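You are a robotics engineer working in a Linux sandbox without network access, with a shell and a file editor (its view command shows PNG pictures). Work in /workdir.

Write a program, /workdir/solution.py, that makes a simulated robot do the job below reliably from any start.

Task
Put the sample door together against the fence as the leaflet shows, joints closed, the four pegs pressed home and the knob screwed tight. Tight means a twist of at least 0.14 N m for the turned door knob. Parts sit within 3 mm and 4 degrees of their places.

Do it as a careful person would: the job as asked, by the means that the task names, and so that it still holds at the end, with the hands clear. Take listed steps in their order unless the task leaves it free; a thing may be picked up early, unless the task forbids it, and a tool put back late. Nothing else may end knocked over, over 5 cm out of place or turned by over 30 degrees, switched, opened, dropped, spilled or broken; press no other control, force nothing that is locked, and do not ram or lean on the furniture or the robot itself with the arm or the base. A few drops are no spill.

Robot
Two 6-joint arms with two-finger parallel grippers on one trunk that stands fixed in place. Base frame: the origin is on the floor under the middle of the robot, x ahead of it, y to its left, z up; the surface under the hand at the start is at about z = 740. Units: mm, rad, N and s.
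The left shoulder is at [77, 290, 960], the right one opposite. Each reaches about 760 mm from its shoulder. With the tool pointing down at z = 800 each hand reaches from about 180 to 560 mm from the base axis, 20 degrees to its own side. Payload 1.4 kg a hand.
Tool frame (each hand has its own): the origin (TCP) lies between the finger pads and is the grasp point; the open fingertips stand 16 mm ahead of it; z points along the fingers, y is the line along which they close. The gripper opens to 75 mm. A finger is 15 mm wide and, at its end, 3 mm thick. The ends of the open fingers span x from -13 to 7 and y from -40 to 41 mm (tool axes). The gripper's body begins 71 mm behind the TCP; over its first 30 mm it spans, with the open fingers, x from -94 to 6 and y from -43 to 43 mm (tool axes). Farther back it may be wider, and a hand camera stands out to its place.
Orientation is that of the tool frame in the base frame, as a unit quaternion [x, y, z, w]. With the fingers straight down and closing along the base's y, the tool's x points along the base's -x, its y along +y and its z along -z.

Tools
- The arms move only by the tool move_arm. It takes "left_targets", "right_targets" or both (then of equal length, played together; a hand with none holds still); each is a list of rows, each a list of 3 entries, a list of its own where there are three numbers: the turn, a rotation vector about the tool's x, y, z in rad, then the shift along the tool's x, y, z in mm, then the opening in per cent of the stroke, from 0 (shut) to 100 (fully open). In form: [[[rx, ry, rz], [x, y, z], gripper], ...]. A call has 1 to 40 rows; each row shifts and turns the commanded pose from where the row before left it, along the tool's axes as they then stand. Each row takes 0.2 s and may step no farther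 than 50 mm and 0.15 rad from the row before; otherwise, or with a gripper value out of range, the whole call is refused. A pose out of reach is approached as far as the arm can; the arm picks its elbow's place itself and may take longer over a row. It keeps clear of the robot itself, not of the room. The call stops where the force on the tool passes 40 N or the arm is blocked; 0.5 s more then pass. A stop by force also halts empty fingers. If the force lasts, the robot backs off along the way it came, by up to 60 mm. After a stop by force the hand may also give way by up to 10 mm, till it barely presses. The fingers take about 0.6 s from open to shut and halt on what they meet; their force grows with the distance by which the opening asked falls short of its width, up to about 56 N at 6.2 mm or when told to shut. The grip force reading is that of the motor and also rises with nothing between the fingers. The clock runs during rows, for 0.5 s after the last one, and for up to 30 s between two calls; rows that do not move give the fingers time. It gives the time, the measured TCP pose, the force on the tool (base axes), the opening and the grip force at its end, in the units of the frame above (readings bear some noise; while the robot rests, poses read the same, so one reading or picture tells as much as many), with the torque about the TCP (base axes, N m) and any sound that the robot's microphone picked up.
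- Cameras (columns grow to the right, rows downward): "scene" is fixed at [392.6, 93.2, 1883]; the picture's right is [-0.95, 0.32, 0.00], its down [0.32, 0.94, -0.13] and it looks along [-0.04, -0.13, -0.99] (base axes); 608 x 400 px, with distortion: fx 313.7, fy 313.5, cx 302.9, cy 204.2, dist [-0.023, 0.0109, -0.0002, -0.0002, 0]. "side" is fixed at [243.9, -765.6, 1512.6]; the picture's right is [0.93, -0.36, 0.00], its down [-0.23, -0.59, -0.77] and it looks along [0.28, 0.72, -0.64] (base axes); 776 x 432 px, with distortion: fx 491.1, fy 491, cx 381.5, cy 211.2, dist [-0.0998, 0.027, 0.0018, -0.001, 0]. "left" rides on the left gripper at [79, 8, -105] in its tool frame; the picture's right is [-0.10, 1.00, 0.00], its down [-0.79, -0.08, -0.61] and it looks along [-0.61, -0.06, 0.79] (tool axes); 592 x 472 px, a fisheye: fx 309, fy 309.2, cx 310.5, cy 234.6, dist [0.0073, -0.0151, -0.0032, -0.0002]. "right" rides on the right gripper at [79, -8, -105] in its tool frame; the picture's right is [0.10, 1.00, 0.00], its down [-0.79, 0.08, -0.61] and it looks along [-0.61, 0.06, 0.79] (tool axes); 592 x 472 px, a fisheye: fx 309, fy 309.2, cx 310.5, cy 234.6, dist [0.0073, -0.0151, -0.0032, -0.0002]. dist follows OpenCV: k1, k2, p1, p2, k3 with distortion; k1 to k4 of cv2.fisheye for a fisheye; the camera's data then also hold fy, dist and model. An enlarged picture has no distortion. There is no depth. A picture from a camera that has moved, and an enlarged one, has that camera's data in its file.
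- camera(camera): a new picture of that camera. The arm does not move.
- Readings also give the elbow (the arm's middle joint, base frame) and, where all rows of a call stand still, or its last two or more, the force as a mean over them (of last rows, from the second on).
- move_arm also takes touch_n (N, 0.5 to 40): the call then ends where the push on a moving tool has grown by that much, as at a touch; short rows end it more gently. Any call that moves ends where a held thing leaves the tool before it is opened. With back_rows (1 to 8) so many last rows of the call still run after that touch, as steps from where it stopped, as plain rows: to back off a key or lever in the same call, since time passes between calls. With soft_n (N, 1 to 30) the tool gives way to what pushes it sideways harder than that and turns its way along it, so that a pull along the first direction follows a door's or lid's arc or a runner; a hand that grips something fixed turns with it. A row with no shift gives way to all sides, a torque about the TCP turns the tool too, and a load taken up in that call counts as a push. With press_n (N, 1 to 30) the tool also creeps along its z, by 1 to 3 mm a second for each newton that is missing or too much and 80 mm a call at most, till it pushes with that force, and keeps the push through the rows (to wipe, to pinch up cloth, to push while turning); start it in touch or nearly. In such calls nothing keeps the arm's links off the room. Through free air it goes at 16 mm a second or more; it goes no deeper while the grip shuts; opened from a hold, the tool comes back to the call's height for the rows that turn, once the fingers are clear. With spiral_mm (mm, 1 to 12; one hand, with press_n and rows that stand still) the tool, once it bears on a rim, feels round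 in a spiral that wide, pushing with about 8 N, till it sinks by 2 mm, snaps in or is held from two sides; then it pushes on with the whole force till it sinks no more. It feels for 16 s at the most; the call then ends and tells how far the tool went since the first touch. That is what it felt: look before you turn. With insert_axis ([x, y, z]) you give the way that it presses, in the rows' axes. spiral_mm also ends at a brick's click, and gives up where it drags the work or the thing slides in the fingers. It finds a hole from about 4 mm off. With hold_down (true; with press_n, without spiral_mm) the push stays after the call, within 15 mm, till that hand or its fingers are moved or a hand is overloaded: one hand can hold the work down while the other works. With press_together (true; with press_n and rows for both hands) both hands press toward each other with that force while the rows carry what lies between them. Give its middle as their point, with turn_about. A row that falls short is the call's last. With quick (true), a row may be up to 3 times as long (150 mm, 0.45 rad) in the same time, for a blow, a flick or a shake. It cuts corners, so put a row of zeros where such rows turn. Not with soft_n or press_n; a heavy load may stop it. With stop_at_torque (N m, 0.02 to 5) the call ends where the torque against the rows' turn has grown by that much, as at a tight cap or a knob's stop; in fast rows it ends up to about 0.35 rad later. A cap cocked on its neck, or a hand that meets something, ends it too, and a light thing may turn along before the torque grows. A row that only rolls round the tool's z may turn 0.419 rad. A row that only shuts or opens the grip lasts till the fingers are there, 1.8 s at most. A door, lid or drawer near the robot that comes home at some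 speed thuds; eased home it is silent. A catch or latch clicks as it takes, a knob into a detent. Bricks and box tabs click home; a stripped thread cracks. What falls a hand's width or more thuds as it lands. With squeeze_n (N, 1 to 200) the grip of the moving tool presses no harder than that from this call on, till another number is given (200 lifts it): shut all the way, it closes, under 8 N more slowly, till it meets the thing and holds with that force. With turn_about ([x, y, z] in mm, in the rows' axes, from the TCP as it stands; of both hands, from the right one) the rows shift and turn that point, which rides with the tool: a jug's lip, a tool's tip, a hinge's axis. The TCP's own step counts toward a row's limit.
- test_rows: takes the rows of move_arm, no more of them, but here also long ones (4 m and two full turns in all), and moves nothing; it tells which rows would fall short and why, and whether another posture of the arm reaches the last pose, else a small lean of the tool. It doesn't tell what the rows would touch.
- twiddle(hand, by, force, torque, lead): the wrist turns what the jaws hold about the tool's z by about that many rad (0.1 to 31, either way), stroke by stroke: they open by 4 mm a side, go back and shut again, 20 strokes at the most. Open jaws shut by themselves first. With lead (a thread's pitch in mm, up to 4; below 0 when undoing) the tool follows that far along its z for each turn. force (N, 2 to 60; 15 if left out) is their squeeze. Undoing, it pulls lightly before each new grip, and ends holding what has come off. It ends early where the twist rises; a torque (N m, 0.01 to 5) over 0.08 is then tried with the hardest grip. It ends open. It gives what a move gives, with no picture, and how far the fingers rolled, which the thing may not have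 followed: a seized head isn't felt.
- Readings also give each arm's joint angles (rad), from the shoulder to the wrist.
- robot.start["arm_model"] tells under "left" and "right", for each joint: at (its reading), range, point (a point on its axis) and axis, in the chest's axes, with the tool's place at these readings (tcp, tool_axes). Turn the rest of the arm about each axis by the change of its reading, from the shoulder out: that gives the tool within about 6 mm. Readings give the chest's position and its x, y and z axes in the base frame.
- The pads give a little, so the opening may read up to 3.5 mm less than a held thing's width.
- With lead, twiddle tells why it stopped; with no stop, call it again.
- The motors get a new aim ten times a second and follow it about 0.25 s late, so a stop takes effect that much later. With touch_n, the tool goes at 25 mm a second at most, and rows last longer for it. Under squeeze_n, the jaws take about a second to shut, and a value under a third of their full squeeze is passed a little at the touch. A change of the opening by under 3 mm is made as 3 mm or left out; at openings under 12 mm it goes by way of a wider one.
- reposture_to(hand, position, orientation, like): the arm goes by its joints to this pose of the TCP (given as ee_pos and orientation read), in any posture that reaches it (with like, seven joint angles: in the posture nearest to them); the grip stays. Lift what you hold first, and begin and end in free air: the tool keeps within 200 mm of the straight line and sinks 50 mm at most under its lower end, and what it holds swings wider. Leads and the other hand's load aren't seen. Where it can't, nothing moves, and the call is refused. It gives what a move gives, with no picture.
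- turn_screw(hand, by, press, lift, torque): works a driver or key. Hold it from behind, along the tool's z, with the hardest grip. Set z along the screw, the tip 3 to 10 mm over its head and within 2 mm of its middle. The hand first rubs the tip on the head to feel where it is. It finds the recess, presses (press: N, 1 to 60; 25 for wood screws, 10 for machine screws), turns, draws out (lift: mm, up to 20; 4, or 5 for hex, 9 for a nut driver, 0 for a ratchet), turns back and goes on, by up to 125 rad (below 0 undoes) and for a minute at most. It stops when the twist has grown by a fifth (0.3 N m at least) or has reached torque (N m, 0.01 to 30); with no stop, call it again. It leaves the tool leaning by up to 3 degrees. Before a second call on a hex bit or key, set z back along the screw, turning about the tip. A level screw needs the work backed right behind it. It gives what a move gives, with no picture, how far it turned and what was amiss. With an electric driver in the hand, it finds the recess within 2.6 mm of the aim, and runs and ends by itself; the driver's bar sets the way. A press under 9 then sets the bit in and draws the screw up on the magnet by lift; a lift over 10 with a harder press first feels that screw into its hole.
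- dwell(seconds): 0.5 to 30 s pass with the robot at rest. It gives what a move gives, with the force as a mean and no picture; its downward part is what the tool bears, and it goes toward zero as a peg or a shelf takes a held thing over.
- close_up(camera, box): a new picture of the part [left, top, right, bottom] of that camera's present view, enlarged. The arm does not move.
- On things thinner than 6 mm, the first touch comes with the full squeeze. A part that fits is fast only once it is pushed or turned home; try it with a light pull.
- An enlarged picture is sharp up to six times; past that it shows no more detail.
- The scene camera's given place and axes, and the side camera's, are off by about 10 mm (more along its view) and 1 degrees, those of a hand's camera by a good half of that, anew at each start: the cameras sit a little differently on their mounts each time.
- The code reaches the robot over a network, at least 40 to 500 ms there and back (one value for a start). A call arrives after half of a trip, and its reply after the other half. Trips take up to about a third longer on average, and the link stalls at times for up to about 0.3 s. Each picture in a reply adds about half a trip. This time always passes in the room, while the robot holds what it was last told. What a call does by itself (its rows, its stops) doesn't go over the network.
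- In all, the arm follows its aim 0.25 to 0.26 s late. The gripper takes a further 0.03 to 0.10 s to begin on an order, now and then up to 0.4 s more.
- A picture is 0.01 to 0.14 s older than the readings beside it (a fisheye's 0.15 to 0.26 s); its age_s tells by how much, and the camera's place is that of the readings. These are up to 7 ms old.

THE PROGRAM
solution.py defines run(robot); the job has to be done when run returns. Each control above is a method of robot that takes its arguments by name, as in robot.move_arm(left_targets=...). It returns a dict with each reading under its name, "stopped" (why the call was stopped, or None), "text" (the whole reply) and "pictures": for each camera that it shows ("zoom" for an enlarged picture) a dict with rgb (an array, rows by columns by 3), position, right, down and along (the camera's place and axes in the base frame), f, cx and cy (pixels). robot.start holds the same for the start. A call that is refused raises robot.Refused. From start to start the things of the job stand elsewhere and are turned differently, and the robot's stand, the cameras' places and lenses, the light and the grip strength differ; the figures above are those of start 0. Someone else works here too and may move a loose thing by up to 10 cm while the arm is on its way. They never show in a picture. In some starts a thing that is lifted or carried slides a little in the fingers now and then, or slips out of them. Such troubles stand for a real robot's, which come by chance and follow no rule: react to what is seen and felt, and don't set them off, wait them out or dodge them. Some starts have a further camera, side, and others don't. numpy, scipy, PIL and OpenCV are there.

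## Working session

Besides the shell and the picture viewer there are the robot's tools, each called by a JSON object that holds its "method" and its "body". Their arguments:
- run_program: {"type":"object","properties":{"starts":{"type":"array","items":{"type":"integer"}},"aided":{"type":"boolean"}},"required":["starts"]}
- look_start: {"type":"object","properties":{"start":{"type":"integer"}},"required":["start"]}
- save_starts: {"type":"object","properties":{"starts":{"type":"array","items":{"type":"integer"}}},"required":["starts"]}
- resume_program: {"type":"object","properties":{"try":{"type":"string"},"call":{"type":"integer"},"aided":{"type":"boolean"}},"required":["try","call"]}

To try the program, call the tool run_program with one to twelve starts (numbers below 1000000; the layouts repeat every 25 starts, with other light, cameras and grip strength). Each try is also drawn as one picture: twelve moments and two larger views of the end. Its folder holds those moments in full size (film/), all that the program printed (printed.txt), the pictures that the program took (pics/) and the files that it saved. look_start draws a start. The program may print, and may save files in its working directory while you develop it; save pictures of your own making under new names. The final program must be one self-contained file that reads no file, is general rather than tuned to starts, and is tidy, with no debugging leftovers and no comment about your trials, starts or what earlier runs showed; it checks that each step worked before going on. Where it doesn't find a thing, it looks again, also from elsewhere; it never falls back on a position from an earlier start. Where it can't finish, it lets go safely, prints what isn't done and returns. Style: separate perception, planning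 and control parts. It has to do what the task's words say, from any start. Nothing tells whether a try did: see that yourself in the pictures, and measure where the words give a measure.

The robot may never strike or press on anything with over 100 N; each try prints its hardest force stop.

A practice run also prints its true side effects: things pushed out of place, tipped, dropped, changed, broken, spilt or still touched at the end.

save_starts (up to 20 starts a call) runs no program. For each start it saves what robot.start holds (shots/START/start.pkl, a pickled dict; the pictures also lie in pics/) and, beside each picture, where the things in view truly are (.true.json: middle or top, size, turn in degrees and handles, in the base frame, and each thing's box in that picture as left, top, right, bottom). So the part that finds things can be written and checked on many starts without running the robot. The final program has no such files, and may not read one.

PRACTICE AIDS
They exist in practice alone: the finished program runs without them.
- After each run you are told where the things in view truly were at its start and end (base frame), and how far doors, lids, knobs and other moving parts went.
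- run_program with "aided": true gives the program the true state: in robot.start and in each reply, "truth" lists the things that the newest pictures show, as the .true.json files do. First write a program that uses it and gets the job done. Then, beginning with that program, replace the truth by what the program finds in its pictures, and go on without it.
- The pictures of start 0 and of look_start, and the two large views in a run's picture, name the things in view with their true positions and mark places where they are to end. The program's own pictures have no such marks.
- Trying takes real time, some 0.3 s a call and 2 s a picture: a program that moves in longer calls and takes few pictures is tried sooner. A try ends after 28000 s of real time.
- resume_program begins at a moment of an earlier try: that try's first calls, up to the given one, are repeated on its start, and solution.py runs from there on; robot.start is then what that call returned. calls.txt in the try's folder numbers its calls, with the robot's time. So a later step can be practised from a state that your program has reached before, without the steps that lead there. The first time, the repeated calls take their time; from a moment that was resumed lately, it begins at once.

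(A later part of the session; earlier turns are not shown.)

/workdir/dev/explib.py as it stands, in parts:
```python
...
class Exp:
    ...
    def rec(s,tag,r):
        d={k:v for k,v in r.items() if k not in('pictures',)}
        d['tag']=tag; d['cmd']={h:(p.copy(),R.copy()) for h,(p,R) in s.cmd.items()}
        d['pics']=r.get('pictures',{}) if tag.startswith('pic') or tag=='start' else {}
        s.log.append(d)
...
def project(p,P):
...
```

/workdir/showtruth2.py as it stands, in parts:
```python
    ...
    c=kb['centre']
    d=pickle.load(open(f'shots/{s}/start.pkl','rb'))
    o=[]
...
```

{"method": "run_program", "body": {"starts": [11], "aided": true}}

```text
start 11: the program ran to its end; ended at 59 s after 52 calls; force stops 0; side effects: none; picture: runs/006_start11/film.png
truly, at the start (base frame, mm): tongued stile middle [344.0, -325.0, 771.0], turned 90.0 degrees; tenoned rail middle [500.0, -235.0, 766.0], turned -90.0 degrees; tenoned rail middle [500.0, -310.0, 766.0], turned -90.0 degrees; tongued board middle [350.0, 275.0, 766.0], turned -90.0 degrees; tongued board middle [424.0, 275.0, 766.0], turned -90.0 degrees; tongued board middle [498.0, 275.0, 766.0], turned -90.0 degrees; tongued board middle [572.0, 275.0, 766.0], turned -90.0 degrees; walnut peg middle [465.0, -405.0, 776.0], turned 0.0 degrees; walnut peg middle [503.0, -405.0, 776.0], turned 0.0 degrees; walnut peg middle [541.0, -405.0, 776.0], turned 0.0 degrees; walnut peg middle [579.0, -405.0, 776.0], turned 0.0 degrees; turned door knob middle [413.0, -386.0, 771.0], turned -163.0 degrees; sample door kit board middle [460.0, -30.0, 755.0], turned -90.0 degrees; grooved stile middle [572.0, -30.0, 766.0], turned -90.0 degrees
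truly, at the end (base frame, mm): tongued stile middle [344.0, -325.0, 771.0], turned 90.0 degrees; tenoned rail middle [500.0, -235.0, 766.0], turned -90.0 degrees; tenoned rail middle [500.0, -310.0, 766.0], turned -90.0 degrees; tongued board middle [350.0, 275.0, 766.0], turned -90.0 degrees; tongued board middle [424.0, 275.0, 766.0], turned -90.0 degrees; tongued board middle [498.0, 275.0, 766.0], turned -90.0 degrees; tongued board middle [572.0, 275.0, 766.0], turned -90.0 degrees; walnut peg middle [465.0, -405.0, 776.0], turned 0.0 degrees; walnut peg middle [503.0, -405.0, 776.0], turned 0.0 degrees; walnut peg middle [541.0, -405.0, 776.0], turned 0.0 degrees; walnut peg middle [579.0, -405.0, 776.0], turned 0.0 degrees; turned door knob middle [413.0, -386.0, 771.0], turned -163.0 degrees; sample door kit board middle [460.0, -30.0, 755.0], turned -90.0 degrees; grooved stile middle [572.0, -30.0, 766.0], turned -90.0 degrees; sample door leaflet middle [753.0, -82.0, 873.0], turned -94.0 degrees
 cmd=[ 520. -135.  800.] err=[-3.1 -0.3  8.7] rot=[ 1.2  1.4 -0.8] F=[1.5, -0.6, 1.5] w=74.9 stop=None pics=[] wall=1.0
pic mortise 1.3
pic mortise_z0 1.2
pic mortise_z1 1.2
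go right t=20.3 n=4 cmd=[ 555. -135.  825.] err=[25.7  8.6 13.4] rot=[ 1.2 -7.  -0.8] F=[-1.6, -1.9, 0.1] w=74.9 stop=None pics=[] wall=1.3
pic stile_top 1.0
pic stile_top_z0 1.1
go right t=23.2 n=6 cmd=[ 340. -200.  850.] err=[-5.8  1.3 -3.3] rot=[-1.3  1.5 -0.3] F=[1.9, 1.4, -0.1] w=74.9 stop=None pics=[] wall=1.4
go right t=24.2 n=1 cmd=[ 330. -215.  825.] err=[-6.7 -0.2 -0.4] rot=[-1.   2.1 -0.9] F=[2.0, 1.3, 0.4] w=74.9 stop=None pics=[] wall=0.8
pic tst_top 1.1
pic tst_top_z0 1.2
pic tst_top_z1 1.2
go right t=29.4 n=15 cmd=[ 350. -180.  830.] err=[ 2.2 -0.1 -4.9] rot=[1.  0.6 3.6] F=[1.4, -0.4, -0.8] w=74.9 stop=None pics=[] wall=2.9
go right t=30.4 n=3 cmd=[ 370. -200.  825.] err=[-17.8  18.1   0.2] rot=[10.4 -1.8 12.6] F=[0.7, 0.6, -0.2] w=74.9 stop=None pics=[] wall=0.8
pic tst_side 1.3
pic tst_side_z0 1.3
pic tst_side_z1 1.4
go right t=36.0 n=17 cmd=[ 400. -300.  860.] err=[ 0.5 19.1 -9.2] rot=[ 8.7 -3.  10. ] F=[-3.4, -0.3, -0.4] w=74.9 stop=None pics=[] wall=3.1
go right t=37.4 n=3 cmd=[ 440. -395.  840.] err=[ 15.5  32.  -14.1] rot=[ 8.6 -0.5 10.4] F=[0.1, -0.6, 0.5] w=74.9 stop=None pics=[] wall=1.2
pic pegs 1.2
pic pegs_z0 1.2
pic pegs_z1 1.2
go right t=40.4 n=4 cmd=[ 330. -300.  900.] err=[ 15.4  -2.5 -18.7] rot=[10.4 -4.1 12.9] F=[2.7, 0.0, -0.2] w=74.9 stop=None pics=[] wall=1.3
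go left t=41.9 n=4 cmd=[350. 200. 825.] err=[-4.   3.2  9.2] rot=[0.8 0.7 0.5] F=[0.3, -1.0, 0.2] w=74.9 stop=None pics=[] wall=1.1
pic board_top 1.2
pic board_top_z0 1.2
pic board_top_z1 1.4
go left t=46.6 n=12 cmd=[350. 140. 825.] err=[-2.   5.9 -5.2] rot=[ 1.   1.5 -2. ] F=[2.9, -0.5, -0.3] w=74.9 stop=None pics=[] wall=2.1
go left t=48.1 n=4 cmd=[355. 150. 800.] err=[-1.6 -1.9  2. ] rot=[-3.3  0.5 -1. ] F=[-2.1, 2.0, -0.6] w=74.9 stop=None pics=[] wall=1.0
pic board_end 1.4
pic board_end_z0 1.3
pic board_end_z1 1.3
go left t=53.0 n=13 cmd=[400. 100. 850.] err=[ 2.4 -0.8  4.9] rot=[-0.7 -1.9  1.4] F=[-3.2, 1.6, 0.2] w=74.9 stop=None pics=[] wall=2.4
go left t=55.1 n=6 cmd=[520.  75. 800.] err=[ 2.1 -2.2 14.4] rot=[-2.1  0.1  0.2] F=[0.2, 0.4, 0.9] w=74.9 stop=None pics=[] wall=1.3
pic mortiseL 1.3
pic mortiseL_z0 1.3
pic mortiseL_z1 1.3
go left t=58.6 n=6 cmd=[400. 100. 900.] err=[  1.9   2.5 -16.6] rot=[ 0.5  0.2 -1.3] F=[0.7, -0.5, -1.1] w=74.9 stop=None pics=[] wall=1.4
pic leafzoom 1.2
```

```bash
cd /workdir; cat > dev/mont.py <<'E'
import sys,cv2,numpy as np
out=sys.argv[1]; cols=int(sys.argv[2]); ims=[cv2.imread(f) for f in sys.argv[3:]]
H=max(i.shape[0] for i in ims);W=max(i.shape[1] for i in ims)
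rows=-(-len(ims)//cols); M=np.zeros((rows*H,cols*W,3),np.uint8)
for k,i in enumerate(ims):
    y,x=k//cols*H,k%cols*W; M[y:y+i.shape[0],x:x+i.shape[1]]=i
    cv2.putText(M,sys.argv[3+k].split('/')[-1][:-4],(x+3,y+14),0,0.5,(0,255,255),1)
cv2.imwrite(out,M)
E
cd runs/006_start11; python3 ../../dev/mont.py /tmp/m1.png 2 rail_side_z0.png rail_side_z1.png mortise_z0.png mortiseL_z0.png;  python3 ../../dev/mont.py /tmp/m2.png 2 board_end_z0.png board_top_z0.png tst_side_z0.png tst_top_z0.png
```

```text
(no output)
```

View /tmp/m1.png

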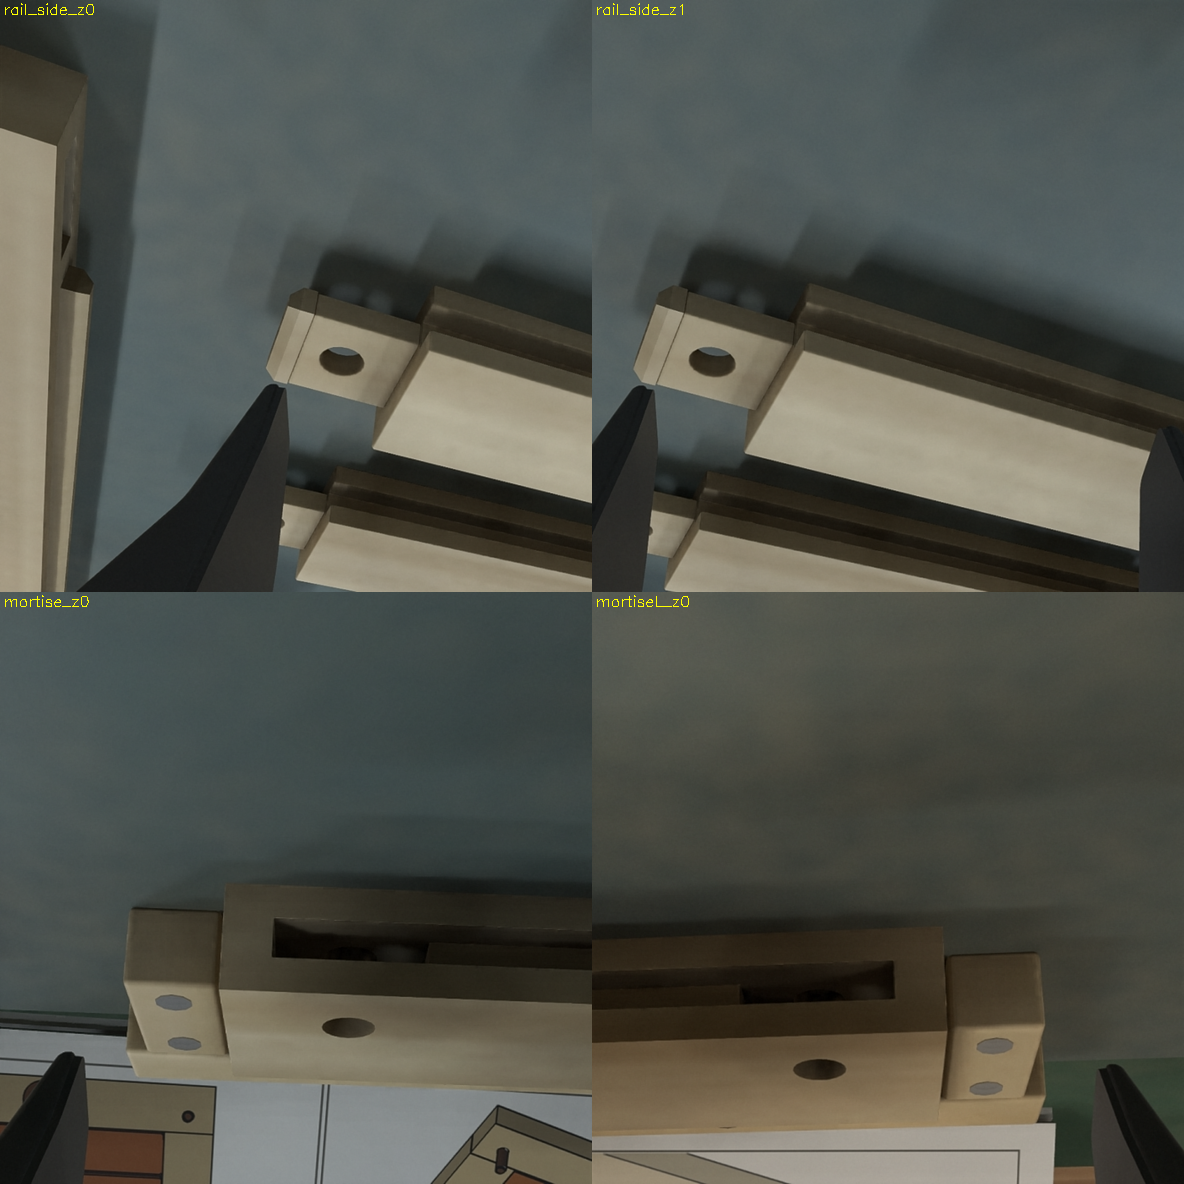

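View /tmp/m2.png

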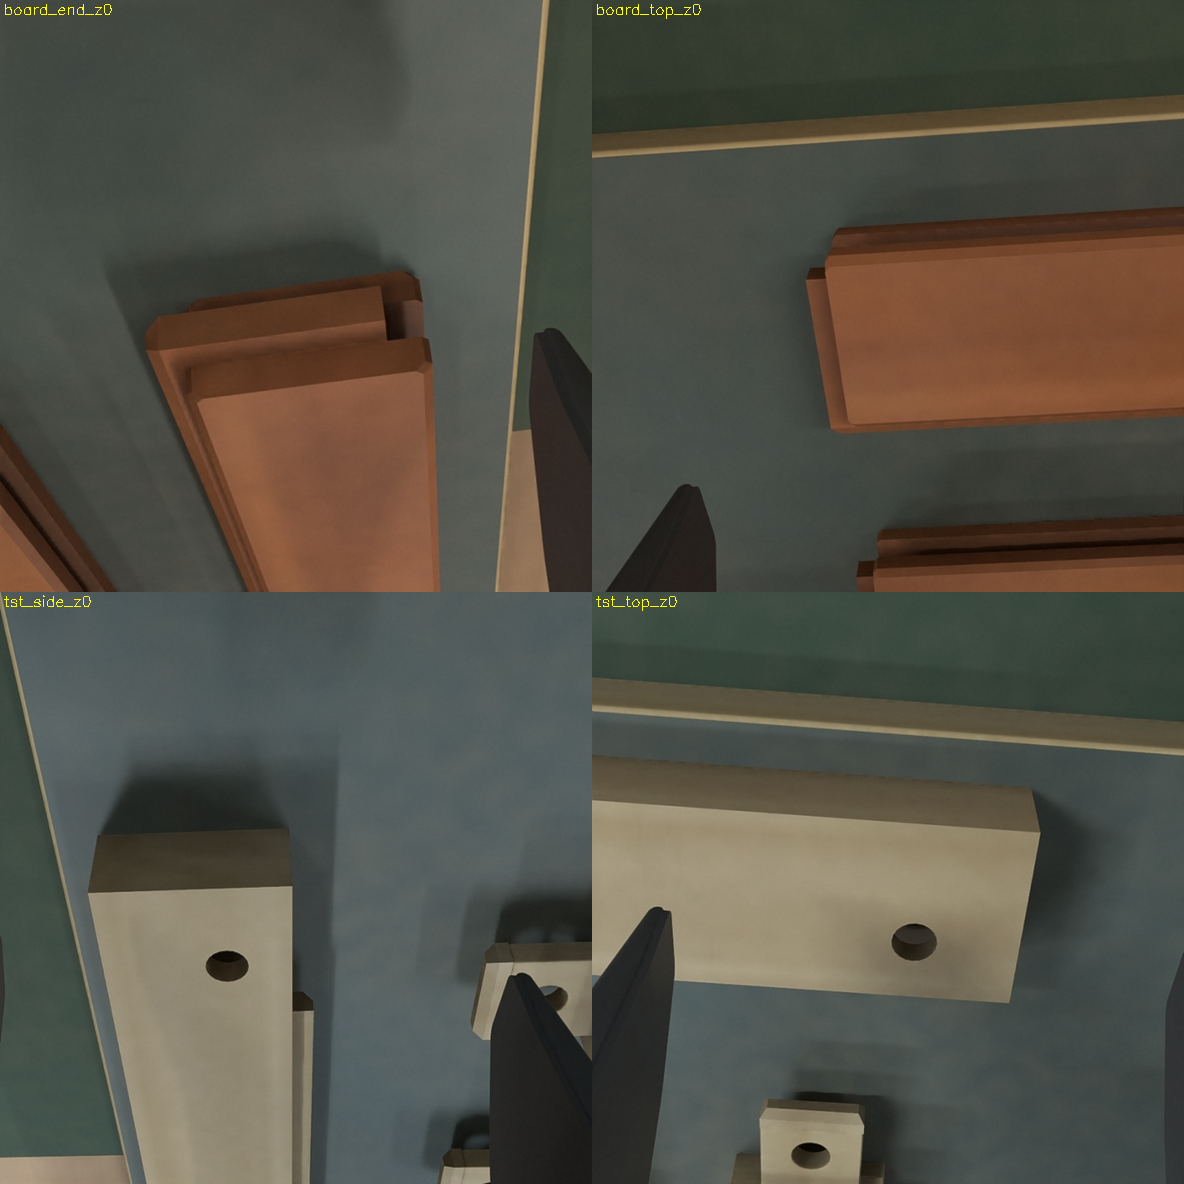

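```bash
cd /workdir/runs/006_start11; python3 ../../dev/mont.py /tmp/m1.png 2 pegs_z0.png tst_top_z1.png rails_top_z0.png stile_top.png; cat pics/0{0,1}*_zoom.json | head -c 1500; echo; ls pics | head -30
```

```text
{"position": [315.4, -281.4, 939.7], "right": [-0.1073, 0.9942, 0.0034], "down": [0.7955, 0.0838, 0.6001], "along": [0.5963, 0.0671, -0.7999], "f": 919.5, "cx": 112.8, "cy": 393.6, "age_s": 0.193}{"position": [315.4, -281.4, 939.7], "right": [-0.1074, 0.9942, 0.0034], "down": [0.7954, 0.0838, 0.6003], "along": [0.5965, 0.0671, -0.7998], "f": 914.5, "cx": 189.8, "cy": 96.4, "age_s": 0.178}{"position": [315.5, -281.4, 939.7], "right": [-0.1074, 0.9942, 0.0034], "down": [0.7953, 0.0839, 0.6004], "along": [0.5966, 0.0672, -0.7997], "f": 856.6, "cx": 241.3, "cy": -72.7, "age_s": 0.186}{"position": [391.6, -89.0, 895.4], "right": [0.9071, 0.42, -0.0269], "down": [0.2512, -0.489, 0.8354], "along": [0.3377, -0.7644, -0.5491], "f": 896.5, "cx": 495.3, "cy": 460.0, "age_s": 0.206}{"position": [391.7, -89.0, 895.3], "right": [0.9071, 0.42, -0.027], "down": [0.2512, -0.4889, 0.8354], "along": [0.3377, -0.7645, -0.5491], "f": 933.8, "cx": 280.1, "cy": 464.6, "age_s": 0.191}{"position": [398.0, -141.0, 852.0], "right": [-0.0625, 0.9976, -0.0318], "down": [0.2848, 0.0484, 0.9574], "along": [0.9565, 0.0508, -0.287], "f": 1126.8, "cx": 347.2, "cy": 555.5, "age_s": 0.189}
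000_left.json
000_left.png
000_right.json
000_right.png
000_scene.json
000_scene.png
000_side.json
000_side.png
004_right.json
004_right.png
006_zoom.json
006_zoom.png
007_zoom.json
007_zoom.png
008_zoom.json
008_zoom.png
012_right.json
012_right.png
013_zoom.json
013_zoom.png
014_zoom.json
014_zoom.png
018_right.json
018_right.png
019_zoom.json
019_zoom.png
020_zoom.json
020_zoom.png
022_right.json
022_right.png
```

View /tmp/m1.png

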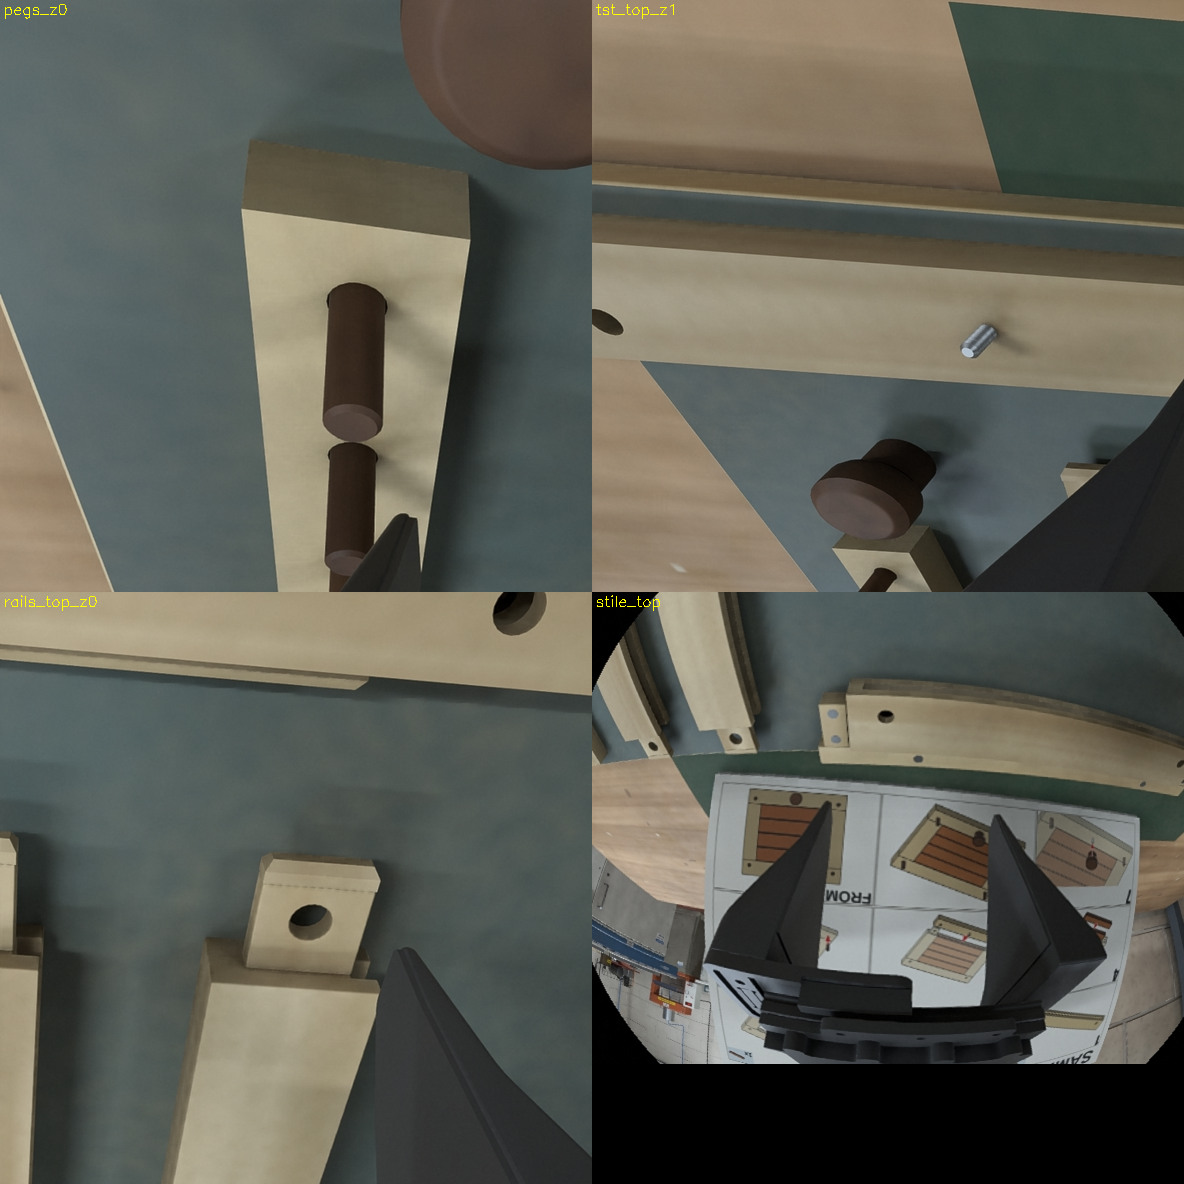

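```bash
cd /workdir; cat > dev/ortho.py <<'E'
import sys,pickle,json,cv2,numpy as np
sys.path.insert(0,'dev')
from explib import project
def ortho(p,c,z=772,s=1.0,hx=230,hy=520):
    X,Y=np.meshgrid(np.arange(hx,-hx,-s),np.arange(hy,-hy,-s),indexing='ij')
    P=np.stack([X.ravel()+c[0],Y.ravel()+c[1],np.full(X.size,z)],1)
    uv=project(p,P).astype(np.float32).reshape(*X.shape,2)
    return cv2.remap(p['rgb'],uv[...,0],uv[...,1],cv2.INTER_LINEAR)
ims=[]
for s in range(25):
    d=pickle.load(open(f'shots/{s}/start.pkl','rb'))
    kb=[t for f in('scene','side','left') for t in json.load(open(f'shots/{s}/pics/000_{f}.true.json'))['things'] if 'kit' in t['name']][0]
    im=ortho(d['pictures']['scene'],kb['centre'],s=2.6)[...,::-1].copy()
    cv2.putText(im,str(s),(3,14),0,0.5,(0,255,255),1); ims.append(im)
    p=d['pictures']['scene']; print(s,p['position'],p['along'],p['f'],p['rgb'].shape,d['pictures']['left']['f'],d['pictures']['left']['rgb'].shape)
ims+= [ims[0]*0]*3
cv2.imwrite('/tmp/m1.png',np.vstack([np.hstack(ims[i:i+4]) for i in range(0,28,4)]))
E
python3 dev/ortho.py
```

```text
0 [ 392.6   93.2 1883. ] [-0.0425 -0.1262 -0.9911] 313.7 (400, 608, 3) 309.0 (472, 592, 3)
1 [  12.3  312.2 2147. ] [ 0.238  -0.2115 -0.948 ] 448.0 (400, 608, 3) 309.0 (472, 592, 3)
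2 [ 210.2  182.6 1828.9] [ 0.2391 -0.2835 -0.9287] 419.0 (400, 608, 3) 309.0 (472, 592, 3)
3 [ 158.1  284.2 2161. ] [ 0.1834 -0.2019 -0.9621] 451.8 (400, 608, 3) 309.0 (472, 592, 3)
4 [  20.   303.3 2139.5] [ 0.3182 -0.2575 -0.9124] 526.0 (400, 608, 3) 309.0 (472, 592, 3)
5 [ 275.9 -434.7 1782. ] [ 0.083   0.2978 -0.951 ] 330.1 (400, 608, 3) 309.0 (472, 592, 3)
6 [  79.9  208.6 2165.7] [ 0.2654 -0.2222 -0.9382] 526.0 (400, 608, 3) 309.0 (472, 592, 3)
7 [ 193.   149.9 1815.7] [ 0.2568 -0.2819 -0.9244] 404.5 (400, 608, 3) 309.0 (472, 592, 3)
8 [ 145.    98.1 1818.9] [ 0.3204 -0.2631 -0.91  ] 477.9 (400, 608, 3) 309.0 (472, 592, 3)
9 [  11.7  257.  2121.8] [ 0.3333 -0.2568 -0.9072] 526.0 (400, 608, 3) 309.0 (472, 592, 3)
10 [ 569.7 -129.1 1880.4] [-0.0938  0.0829 -0.9921] 411.0 (400, 608, 3) 309.0 (472, 592, 3)
11 [ 178.   -28.2 1858.9] [ 0.2763 -0.0715 -0.9584] 513.0 (400, 608, 3) 309.0 (472, 592, 3)
12 [ 191.3   66.6 1866.5] [ 0.2697 -0.0837 -0.9593] 482.9 (400, 608, 3) 309.0 (472, 592, 3)
13 [-107.   113.9 2142.7] [ 0.3322 -0.0598 -0.9413] 526.0 (400, 608, 3) 309.0 (472, 592, 3)
14 [ 258.8  252.5 1813.7] [ 0.1962 -0.3288 -0.9238] 389.6 (400, 608, 3) 309.0 (472, 592, 3)
15 [ 125.2  286.5 2167.2] [ 0.2473 -0.2429 -0.938 ] 526.0 (400, 608, 3) 309.0 (472, 592, 3)
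16 [ 644.8  -18.4 1835.5] [-0.3095 -0.0322 -0.9504] 456.9 (400, 608, 3) 309.0 (472, 592, 3)
17 [ 205.2  125.2 1814.1] [ 0.253  -0.2623 -0.9312] 406.5 (400, 608, 3) 309.0 (472, 592, 3)
18 [ 256.7   12.2 1863.8] [ 0.2091 -0.0433 -0.9769] 459.2 (400, 608, 3) 309.0 (472, 592, 3)
19 [  96.4  258.9 2177.5] [ 0.2615 -0.2506 -0.9321] 526.0 (400, 608, 3) 309.0 (472, 592, 3)
20 [ 624.1 -303.8 1800.2] [-0.2334  0.2195 -0.9473] 410.3 (400, 608, 3) 309.0 (472, 592, 3)
21 [ 147.4  315.5 2115.5] [ 0.2245 -0.3239 -0.9191] 513.0 (400, 608, 3) 309.0 (472, 592, 3)
22 [ 246.1  -42.5 1886.1] [ 0.1625 -0.0177 -0.9865] 433.3 (400, 608, 3) 309.0 (472, 592, 3)
23 [ 668.1  104.3 1794.8] [-0.3372 -0.0645 -0.9392] 439.6 (400, 608, 3) 309.0 (472, 592, 3)
24 [ 555.6 -110.1 2201.3] [-0.1298  0.0237 -0.9913] 526.0 (400, 608, 3) 309.0 (472, 592, 3)
```

View /tmp/m1.png

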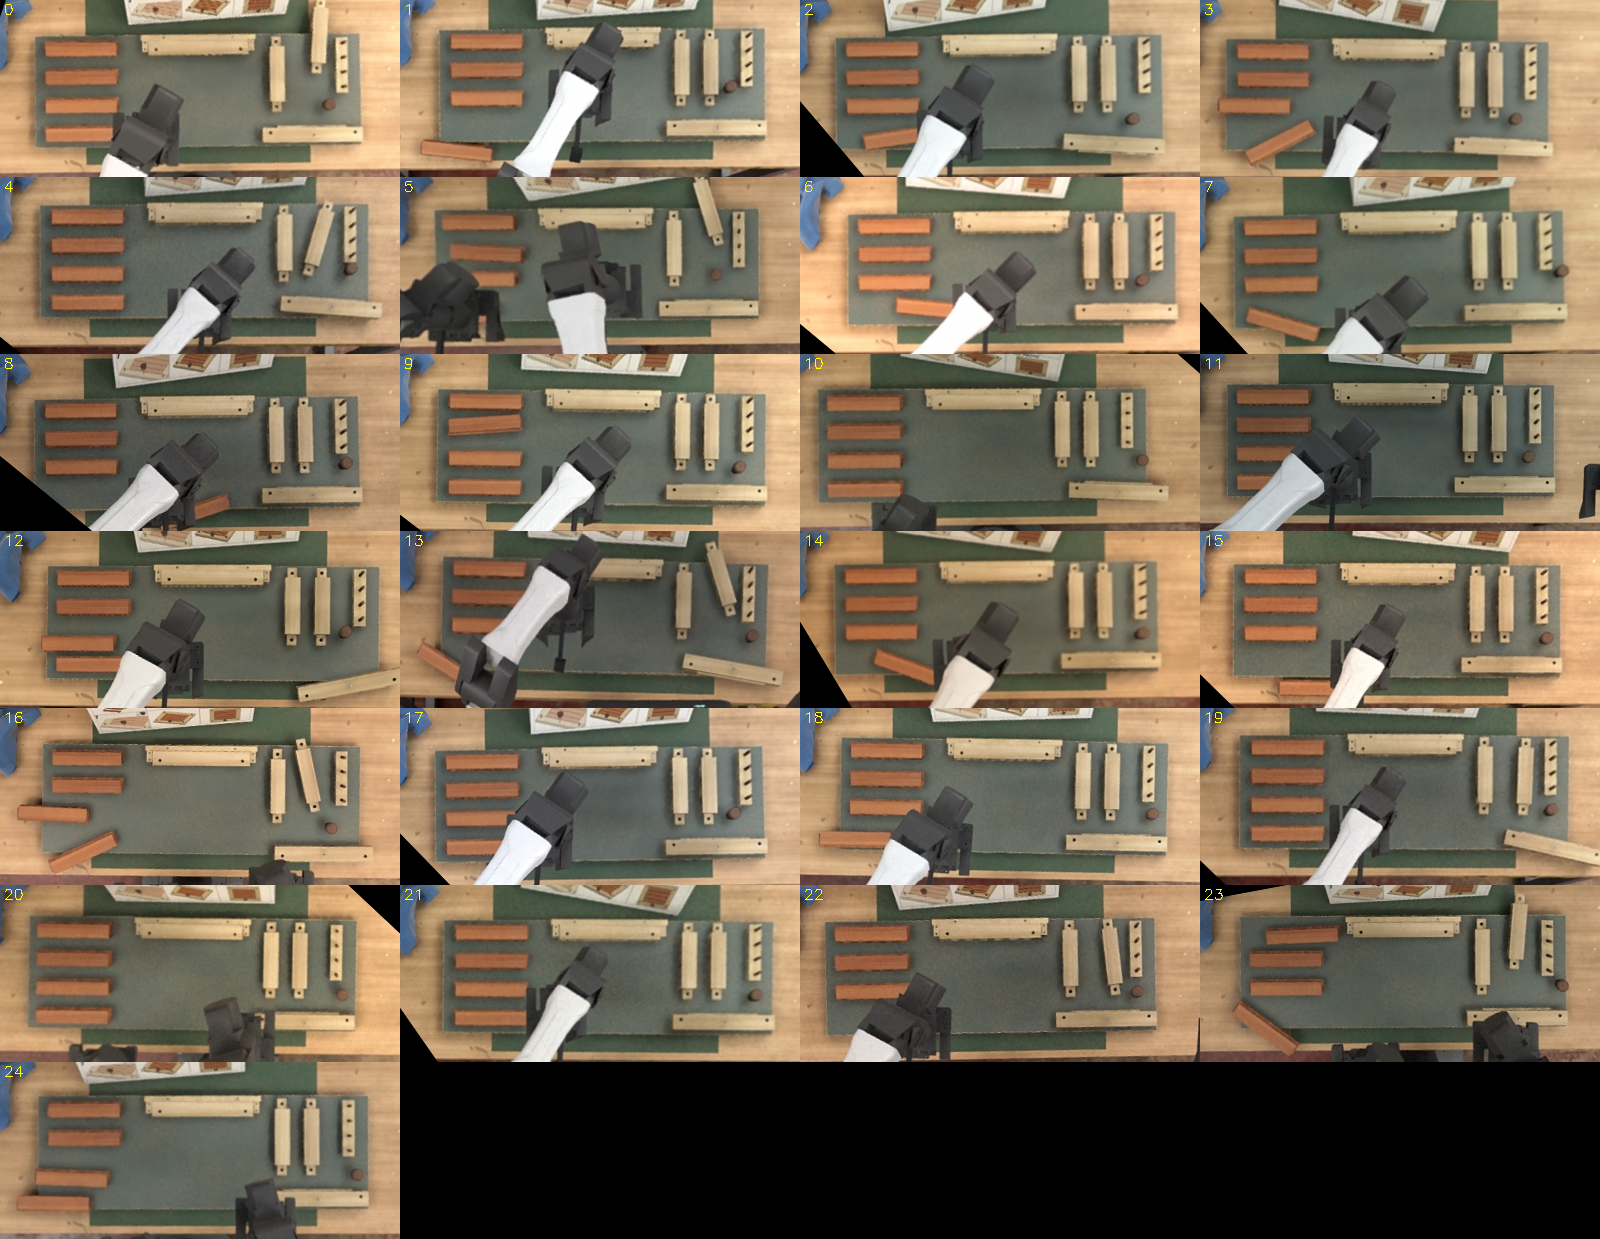

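```bash
mkdir -p /workdir/src; cd /workdir
cat > src/10_geometry.py <<'E'
# ----------------------------------------------------------------------------
# Geometry (mm, rad; a pose is a 4 x 4 matrix)
# ----------------------------------------------------------------------------

def rotation(vector):
    return Rotation.from_rotvec(np.array(vector, float)).as_matrix()


def rotation_vector(matrix):
    return Rotation.from_matrix(matrix).as_rotvec()


def pose(place=(0, 0, 0), turn=None):
    out = np.eye(4)
    out[:3, 3] = place
    if turn is not None:
        out[:3, :3] = turn
    return out


def flat(x, y, yaw=0.0, z=0.0):
    """A level pose."""
    return pose((x, y, z), rotation((0, 0, yaw)))


def inverse(p):
    return pose(-p[:3, :3].T @ p[:3, 3], p[:3, :3].T)


def carry(p, points):
    return np.asarray(points, float) @ p[:3, :3].T + p[:3, 3]


def nudge(p, step):
    """Shift a pose and turn it about its own origin, both along the outer axes."""
    return pose(p[:3, 3] + step[:3], rotation(step[3:]) @ p[:3, :3])


def shifted(p, x=0.0, y=0.0, z=0.0):
    return pose(p[:3, 3] + (x, y, z), p[:3, :3])


def gap(a, b):
    """The step that nudges pose a to pose b."""
    return np.r_[b[:3, 3] - a[:3, 3], rotation_vector(b[:3, :3] @ a[:3, :3].T)]


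def yaw_of(p):
    return math.atan2(p[1, 0] - p[0, 1], p[0, 0] + p[1, 1])


def lean_of(p):
    return math.acos(np.clip(p[2, 2], -1, 1))


def wrap(angle):
    return (angle + math.pi) % (2 * math.pi) - math.pi


def unit(v):
    v = np.asarray(v, float)
    return v / np.maximum(np.linalg.norm(v, axis=-1, keepdims=True), 1e-12)


def spread(shift, turn_deg, lift=None, lean_deg=None):
    """Standard deviations of a pose: sideways, upward, leaning and about the vertical."""
    lift = shift if lift is None else lift
    lean = math.radians(turn_deg if lean_deg is None else lean_deg)
    return np.array([shift, shift, lift, lean, lean, math.radians(turn_deg)])

E
cat > src/00_head.py <<'E'
"""Puts the sample door together against the fence of its kit board."""
import itertools
import math

import cv2
import numpy as np
from scipy.spatial import ConvexHull
from scipy.spatial.transform import Rotation

E
cat > dev/core0.py <<'E'
exec(open('/workdir/src/00_head.py').read()); exec(open('/workdir/src/10_geometry.py').read())
WOOD,RED,WALNUT,MAT,STEEL,HOLE,OTHER=range(7)
class Solid:
    def __init__(s,pts,mat):
        s.v=np.array(pts,float); s.mat=mat; h=ConvexHull(s.v)
        planes=[];idx=[]
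        for e in h.equations:
            for i,p in enumerate(planes):
                if np.abs(p-e).max()<1e-4: idx.append(i);break
            else: idx.append(len(planes)); planes.append(e)
        s.planes=np.array(planes); ed=set()
        for f,nb in enumerate(h.neighbors):
            for g in nb:
                if idx[f]!=idx[g]: ed.add(tuple(sorted(set(h.simplices[f])&set(h.simplices[g]))))
        s.edges=sorted(ed)
def box(x0,x1,y0,y1,z0,z1): return list(itertools.product((x0,x1),(y0,y1),(z0,z1)))
def lathe(prof,x=0,y=0,n=20):
    a=np.arange(n)*2*np.pi/n; k=2/(1+np.cos(np.pi/n))
    return [(x+k*r*np.cos(t),y+k*r*np.sin(t),z) for r,z in prof for t in a]
def mirror(pts,sx=1,sy=1): return [(x*sx,y*sy,z) for x,y,z in pts]
D0=dict(kx=147.5,ky=430,kh=17,fx0=131,fx1=147,fy=146,fh=14,sx0=101,sy0=130.5,sy1=146,hx0=-15,hx1=139,hw=14,hh=14,
 scx=139,scy=90,s1=109,s2=123,s3=138,sr=3,
 gz0=6,gz1=12,my1=123,my0=99,gd=5.5,hole=12.5,holey=111,hr=4.2,
 rb=72,tw=12,tz0=6.2,tz1=11.8,tc=3,tcy=2,tcz=1.5,rh=84.5,rhr=4.2,rgd=5.5,rgz0=6,rgz1=12,
 bw=18,bl=91.5,bc=1.5,bcx=1.5,bcy=1.5,bz0=6.2,bz1=11.8,btc=1.5,btz=1.5,bgd=5.5,btl=96.5,btx=23,btcy=1.5,
 sty=91,stz0=6.2,stz1=11.8,stc=1.5,studr=2.5,studx=0,
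 pr=4,pc=0.8,kr0=9,kz0=14,kr1=15.5,kz1=19,kz2=25,kr2=12)
def build(d):
    g=type('o',(),d); M={}
    M['kit']=dict(s=[(box(-g.kx,g.kx,-g.ky,g.ky,-g.kh,-0.05),WOOD),(box(-g.kx+.4,g.kx-.4,-g.ky+.4,g.ky-.4,-1,0),MAT),(box(g.fx0,g.fx1,-g.fy,g.fy,0,g.fh),WOOD),(box(g.hx0,g.hx1,-375-g.hw,-375+g.hw,0,g.hh),WOOD)]
       +[(mirror(box(g.sx0,g.fx0,g.sy0,g.sy1,0,g.fh),1,k),WOOD) for k in(1,-1)],
       d=[(x,k*y,g.fh,g.sr,STEEL) for k in(1,-1) for x,y in((g.scx,g.scy),(g.s1,g.s3),(g.s2,g.s3))])
    def stile(f):  # f=-1: joints on -x side
        s=[box(-19,19,-130,130,0,g.gz0),box(-19,19,-130,130,g.gz1,18),box(-19,19,g.my1,130,g.gz0,g.gz1),box(-19,19,-130,-g.my1,g.gz0,g.gz1),box(-19,-9,-g.my1,g.my1,g.gz0,g.gz1)]
        s+=[box(-9,19-(g.gd if f<0 else 0),-g.my0,g.my0,g.gz0,g.gz1)]
        return [(mirror(p,f),WOOD) for p in s],[(f*(19-g.hole),k*g.holey,18,g.hr,HOLE) for k in(1,-1)]
    s,dd=stile(-1); M['grooved']=dict(s=s,d=dd)
    s,dd=stile(1); s+=[(box(19,24-g.stc,-g.sty,g.sty,g.stz0,g.stz1)+[(24,y,z) for y in(-g.sty,g.sty) for z in(g.stz0+g.stc,g.stz1-g.stc)],WOOD),(lathe([(g.studr,18),(g.studr,28.4),(g.studr-.6,29)],g.studx,0,12),STEEL)]; M['stile']=dict(s=s,d=dd)
    ten=box(g.rb,99-g.tc,-g.tw,g.tw,g.tz0,g.tz1)+[(99,k*(g.tw-g.tcy),z) for k in(1,-1) for z in(g.tz0+g.tcz,g.tz1-g.tcz)]
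    M['rail']=dict(s=[(p,WOOD) for p in(box(-g.rb,g.rb,-19,19,0,g.rgz0),box(-g.rb,g.rb,-19,19,g.rgz1,18),box(-g.rb,g.rb,-19,19-g.rgd,g.rgz0,g.rgz1),ten,mirror(ten,-1))],d=[(k*g.rh,0,g.tz1,g.rhr,HOLE) for k in(1,-1)])
    def oct(z,i): return [(a*(g.bw-i),b*(g.bl-g.bcy),z) for a in(1,-1) for b in(1,-1)]+[(a*(g.bw-g.bcx),b*g.bl,z) for a in(1,-1) for b in(1,-1)]
    top=oct(g.gz1,0)+oct(18-g.bc,0)+[(a*(g.bw-g.bc),b*g.bl,18) for a in(1,-1) for b in(1,-1)]
    ton=box(-g.bw+g.bgd,g.btx-g.btc,-g.btl,g.btl,g.bz0,g.bz1)+[(g.btx,k*(g.btl-g.btcy),z) for k in(1,-1) for z in(g.bz0+g.btz,g.bz1-g.btz)]
    M['board']=dict(s=[(top,RED),([(x,y,18-z) for x,y,z in top],RED),(ton,RED)],d=[])
    M['peg']=dict(s=[(lathe([(g.pr-g.pc,0),(g.pr,g.pc),(g.pr,35-g.pc),(g.pr-g.pc,35)],n=16),WALNUT)],d=[])
    M['knob']=dict(s=[(lathe([(g.kr0,0),(g.kr0,g.kz0)]),WALNUT),(lathe([(g.kr0,g.kz0),(g.kr1,g.kz1),(g.kr1,g.kz2),(g.kr2,28)]),WALNUT)],d=[])
    return M
class Shape:
    def __init__(s,m,step=2.5):
        s.solids=[Solid(p,k) for p,k in m['s']]; s.ix=[]
        for i,so in enumerate(s.solids):
            for a,b in so.edges:
                L=np.linalg.norm(so.v[a]-so.v[b])
                if L<1.0: continue
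                n=max(1,int(L/step))
                s.ix+=[(i,a,b,(k+.5)/n) for k in range(n)]
        s.p,s.t=s.points(m); s.ndisc=len(m['d'])*16; s.dm=np.repeat([d[4] for d in m['d']],16)
    def points(s,m):
        V=[np.array(p,float) for p,k in m['s']]
        P=[V[i][a]*(1-t)+V[i][b]*t for i,a,b,t in s.ix]; T=[unit(V[i][b]-V[i][a]) for i,a,b,t in s.ix]
        for x,y,z,r,k in m['d']:
            for a in np.arange(16)*np.pi/8: P.append((x+r*np.cos(a),y+r*np.sin(a),z)); T.append((-np.sin(a),np.cos(a),0))
        return np.array(P),np.array(T)
def cast(bodies,o,dirs):
    n=len(dirs); best=np.full(n,1e5); mat=np.full(n,OTHER); nor=np.zeros((n,3)); nor[:,2]=1
    for sh,T in bodies:
        ol=carry(inverse(T),o); dl=dirs@T[:3,:3]
        for so in sh.solids:
            den=dl@so.planes[:,:3].T; num=-(so.planes[:,:3]@ol+so.planes[:,3])
            with np.errstate(divide='ignore',invalid='ignore'): t=num/den
            tin=np.where(den<0,t,-np.inf); k=tin.argmax(1); ti=tin[np.arange(n),k]; to=np.where(den>=0,t,np.inf).min(1)
            h=(ti<to)&(ti>0)&(ti<best); best[h]=ti[h]; mat[h]=so.mat; nor[h]=so.planes[k[h],:3]@T[:3,:3].T
    return best,mat,nor
def lens(p,c):
    if p.get('model')=='fisheye':
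        r=np.hypot(c[...,0],c[...,1]); th=np.arctan2(r,c[...,2]); k=p['dist']; t2=th*th
        s=th*(1+t2*(k[0]+t2*(k[1]+t2*(k[2]+t2*k[3]))))/np.maximum(r,1e-9); x,y=c[...,0]*s,c[...,1]*s
    else:
        z=np.maximum(c[...,2],1e-3); x,y=c[...,0]/z,c[...,1]/z
        if 'dist' in p:
            k1,k2,p1,p2,k3=p['dist']; r2=x*x+y*y; s=1+r2*(k1+r2*(k2+r2*k3))
            x,y=x*s+2*p1*x*y+p2*(r2+2*x*x),y*s+p1*(r2+2*y*y)+2*p2*x*y
    return np.stack([p['f']*x+p['cx'],p.get('fy',p['f'])*y+p['cy']],-1)
def campose(p): return pose(p['position'],Rotation.from_matrix(np.stack([p['right'],p['down'],p['along']],1)).as_matrix())
def visible(p,C,bodies,eps=0.25):
    H,W=p['rgb'].shape[:2]; out=[]; Ci=inverse(C); o=C[:3,3]
    for b,(sh,T) in enumerate(bodies):
        P=carry(T,sh.p); Tn=sh.t@T[:3,:3].T; c=carry(Ci,P); uv=lens(p,c)
        ok=np.where((uv[:,0]>6)&(uv[:,0]<W-6)&(uv[:,1]>6)&(uv[:,1]<H-6)&(c[:,2]>0.2*np.linalg.norm(c,axis=1)))[0]
        if not len(ok): continue
        P,Tn=P[ok],Tn[ok]; v=P-o; dist=np.linalg.norm(v,axis=1); side=np.cross(unit(v),Tn); good=np.linalg.norm(side,axis=1)>0.25; side=unit(side)
        da,ma,na=cast(bodies,o,unit(v+eps*side)); db,mb,nb=cast(bodies,o,unit(v-eps*side))
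        disc=ok>=len(sh.p)-sh.ndisc
        near=np.minimum(da,db); good&=(np.abs(near-dist)<1.5)&(disc|(ma!=mb)|((na*nb).sum(1)<0.85)|(np.abs(da-db)>3))
        out+=[(b,i,x,y,z,w) for i,x,y,z,w in zip(ok[good],ma[good],mb[good],na[good,2],nb[good,2])]
    return np.array(out)
def draw(p,C,bodies,scale=1,V=None):
    V=visible(p,C,bodies) if V is None else V; im=cv2.resize(p['rgb'][...,::-1],None,fx=scale,fy=scale,interpolation=cv2.INTER_CUBIC)
    for b,(sh,T) in enumerate(bodies):
        i=V[V[:,0]==b,1].astype(int)
        for u in lens(p,carry(inverse(C)@T,sh.p[i])): cv2.circle(im,tuple(np.round(((u+.5)*scale-.5)*16).astype(int)),12,(0,255,0),-1,cv2.LINE_AA,4)
    return im
def world11(S,kx=460,ky=-30):
    K=lambda x,y,yaw=0,z=0: flat(kx+x,ky+y,yaw,757+z)
    return [('kit',K(0,0)),('grooved',K(112,0)),('stile',K(-116,-295)),('rail',K(40,-205)),('rail',K(40,-280))]+[('board',K(x,305)) for x in(-110,-36,38,112)]+[('peg',K(x,-375,0,2)) for x in(5,43,81,119)]+[('knob',K(-47,-356))]
E
cat > dev/t2.py <<'E'
import sys,pickle; sys.path.insert(0,'dev')
from core0 import *
M=build(D0); S={k:Shape(m) for k,m in M.items()}
L=pickle.load(open('runs/006_start11/log.pkl','rb'))
P={d['tag'][4:]:list(d['pics'].values())[0] for d in L if d['tag'].startswith('pic')}
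B=[(S[k],T) for k,T in world11(S)]
ims=[draw(P[k],campose(P[k]),B) for k in('rails_top','mortise','board_top','pegs')]
cv2.imwrite('/tmp/m1.png',np.vstack([np.hstack(ims[:2]),np.hstack(ims[2:])]))
E
time python3 dev/t2.py
```

```text
real	0m1.462s
user	0m1.613s
sys	0m0.191s
```

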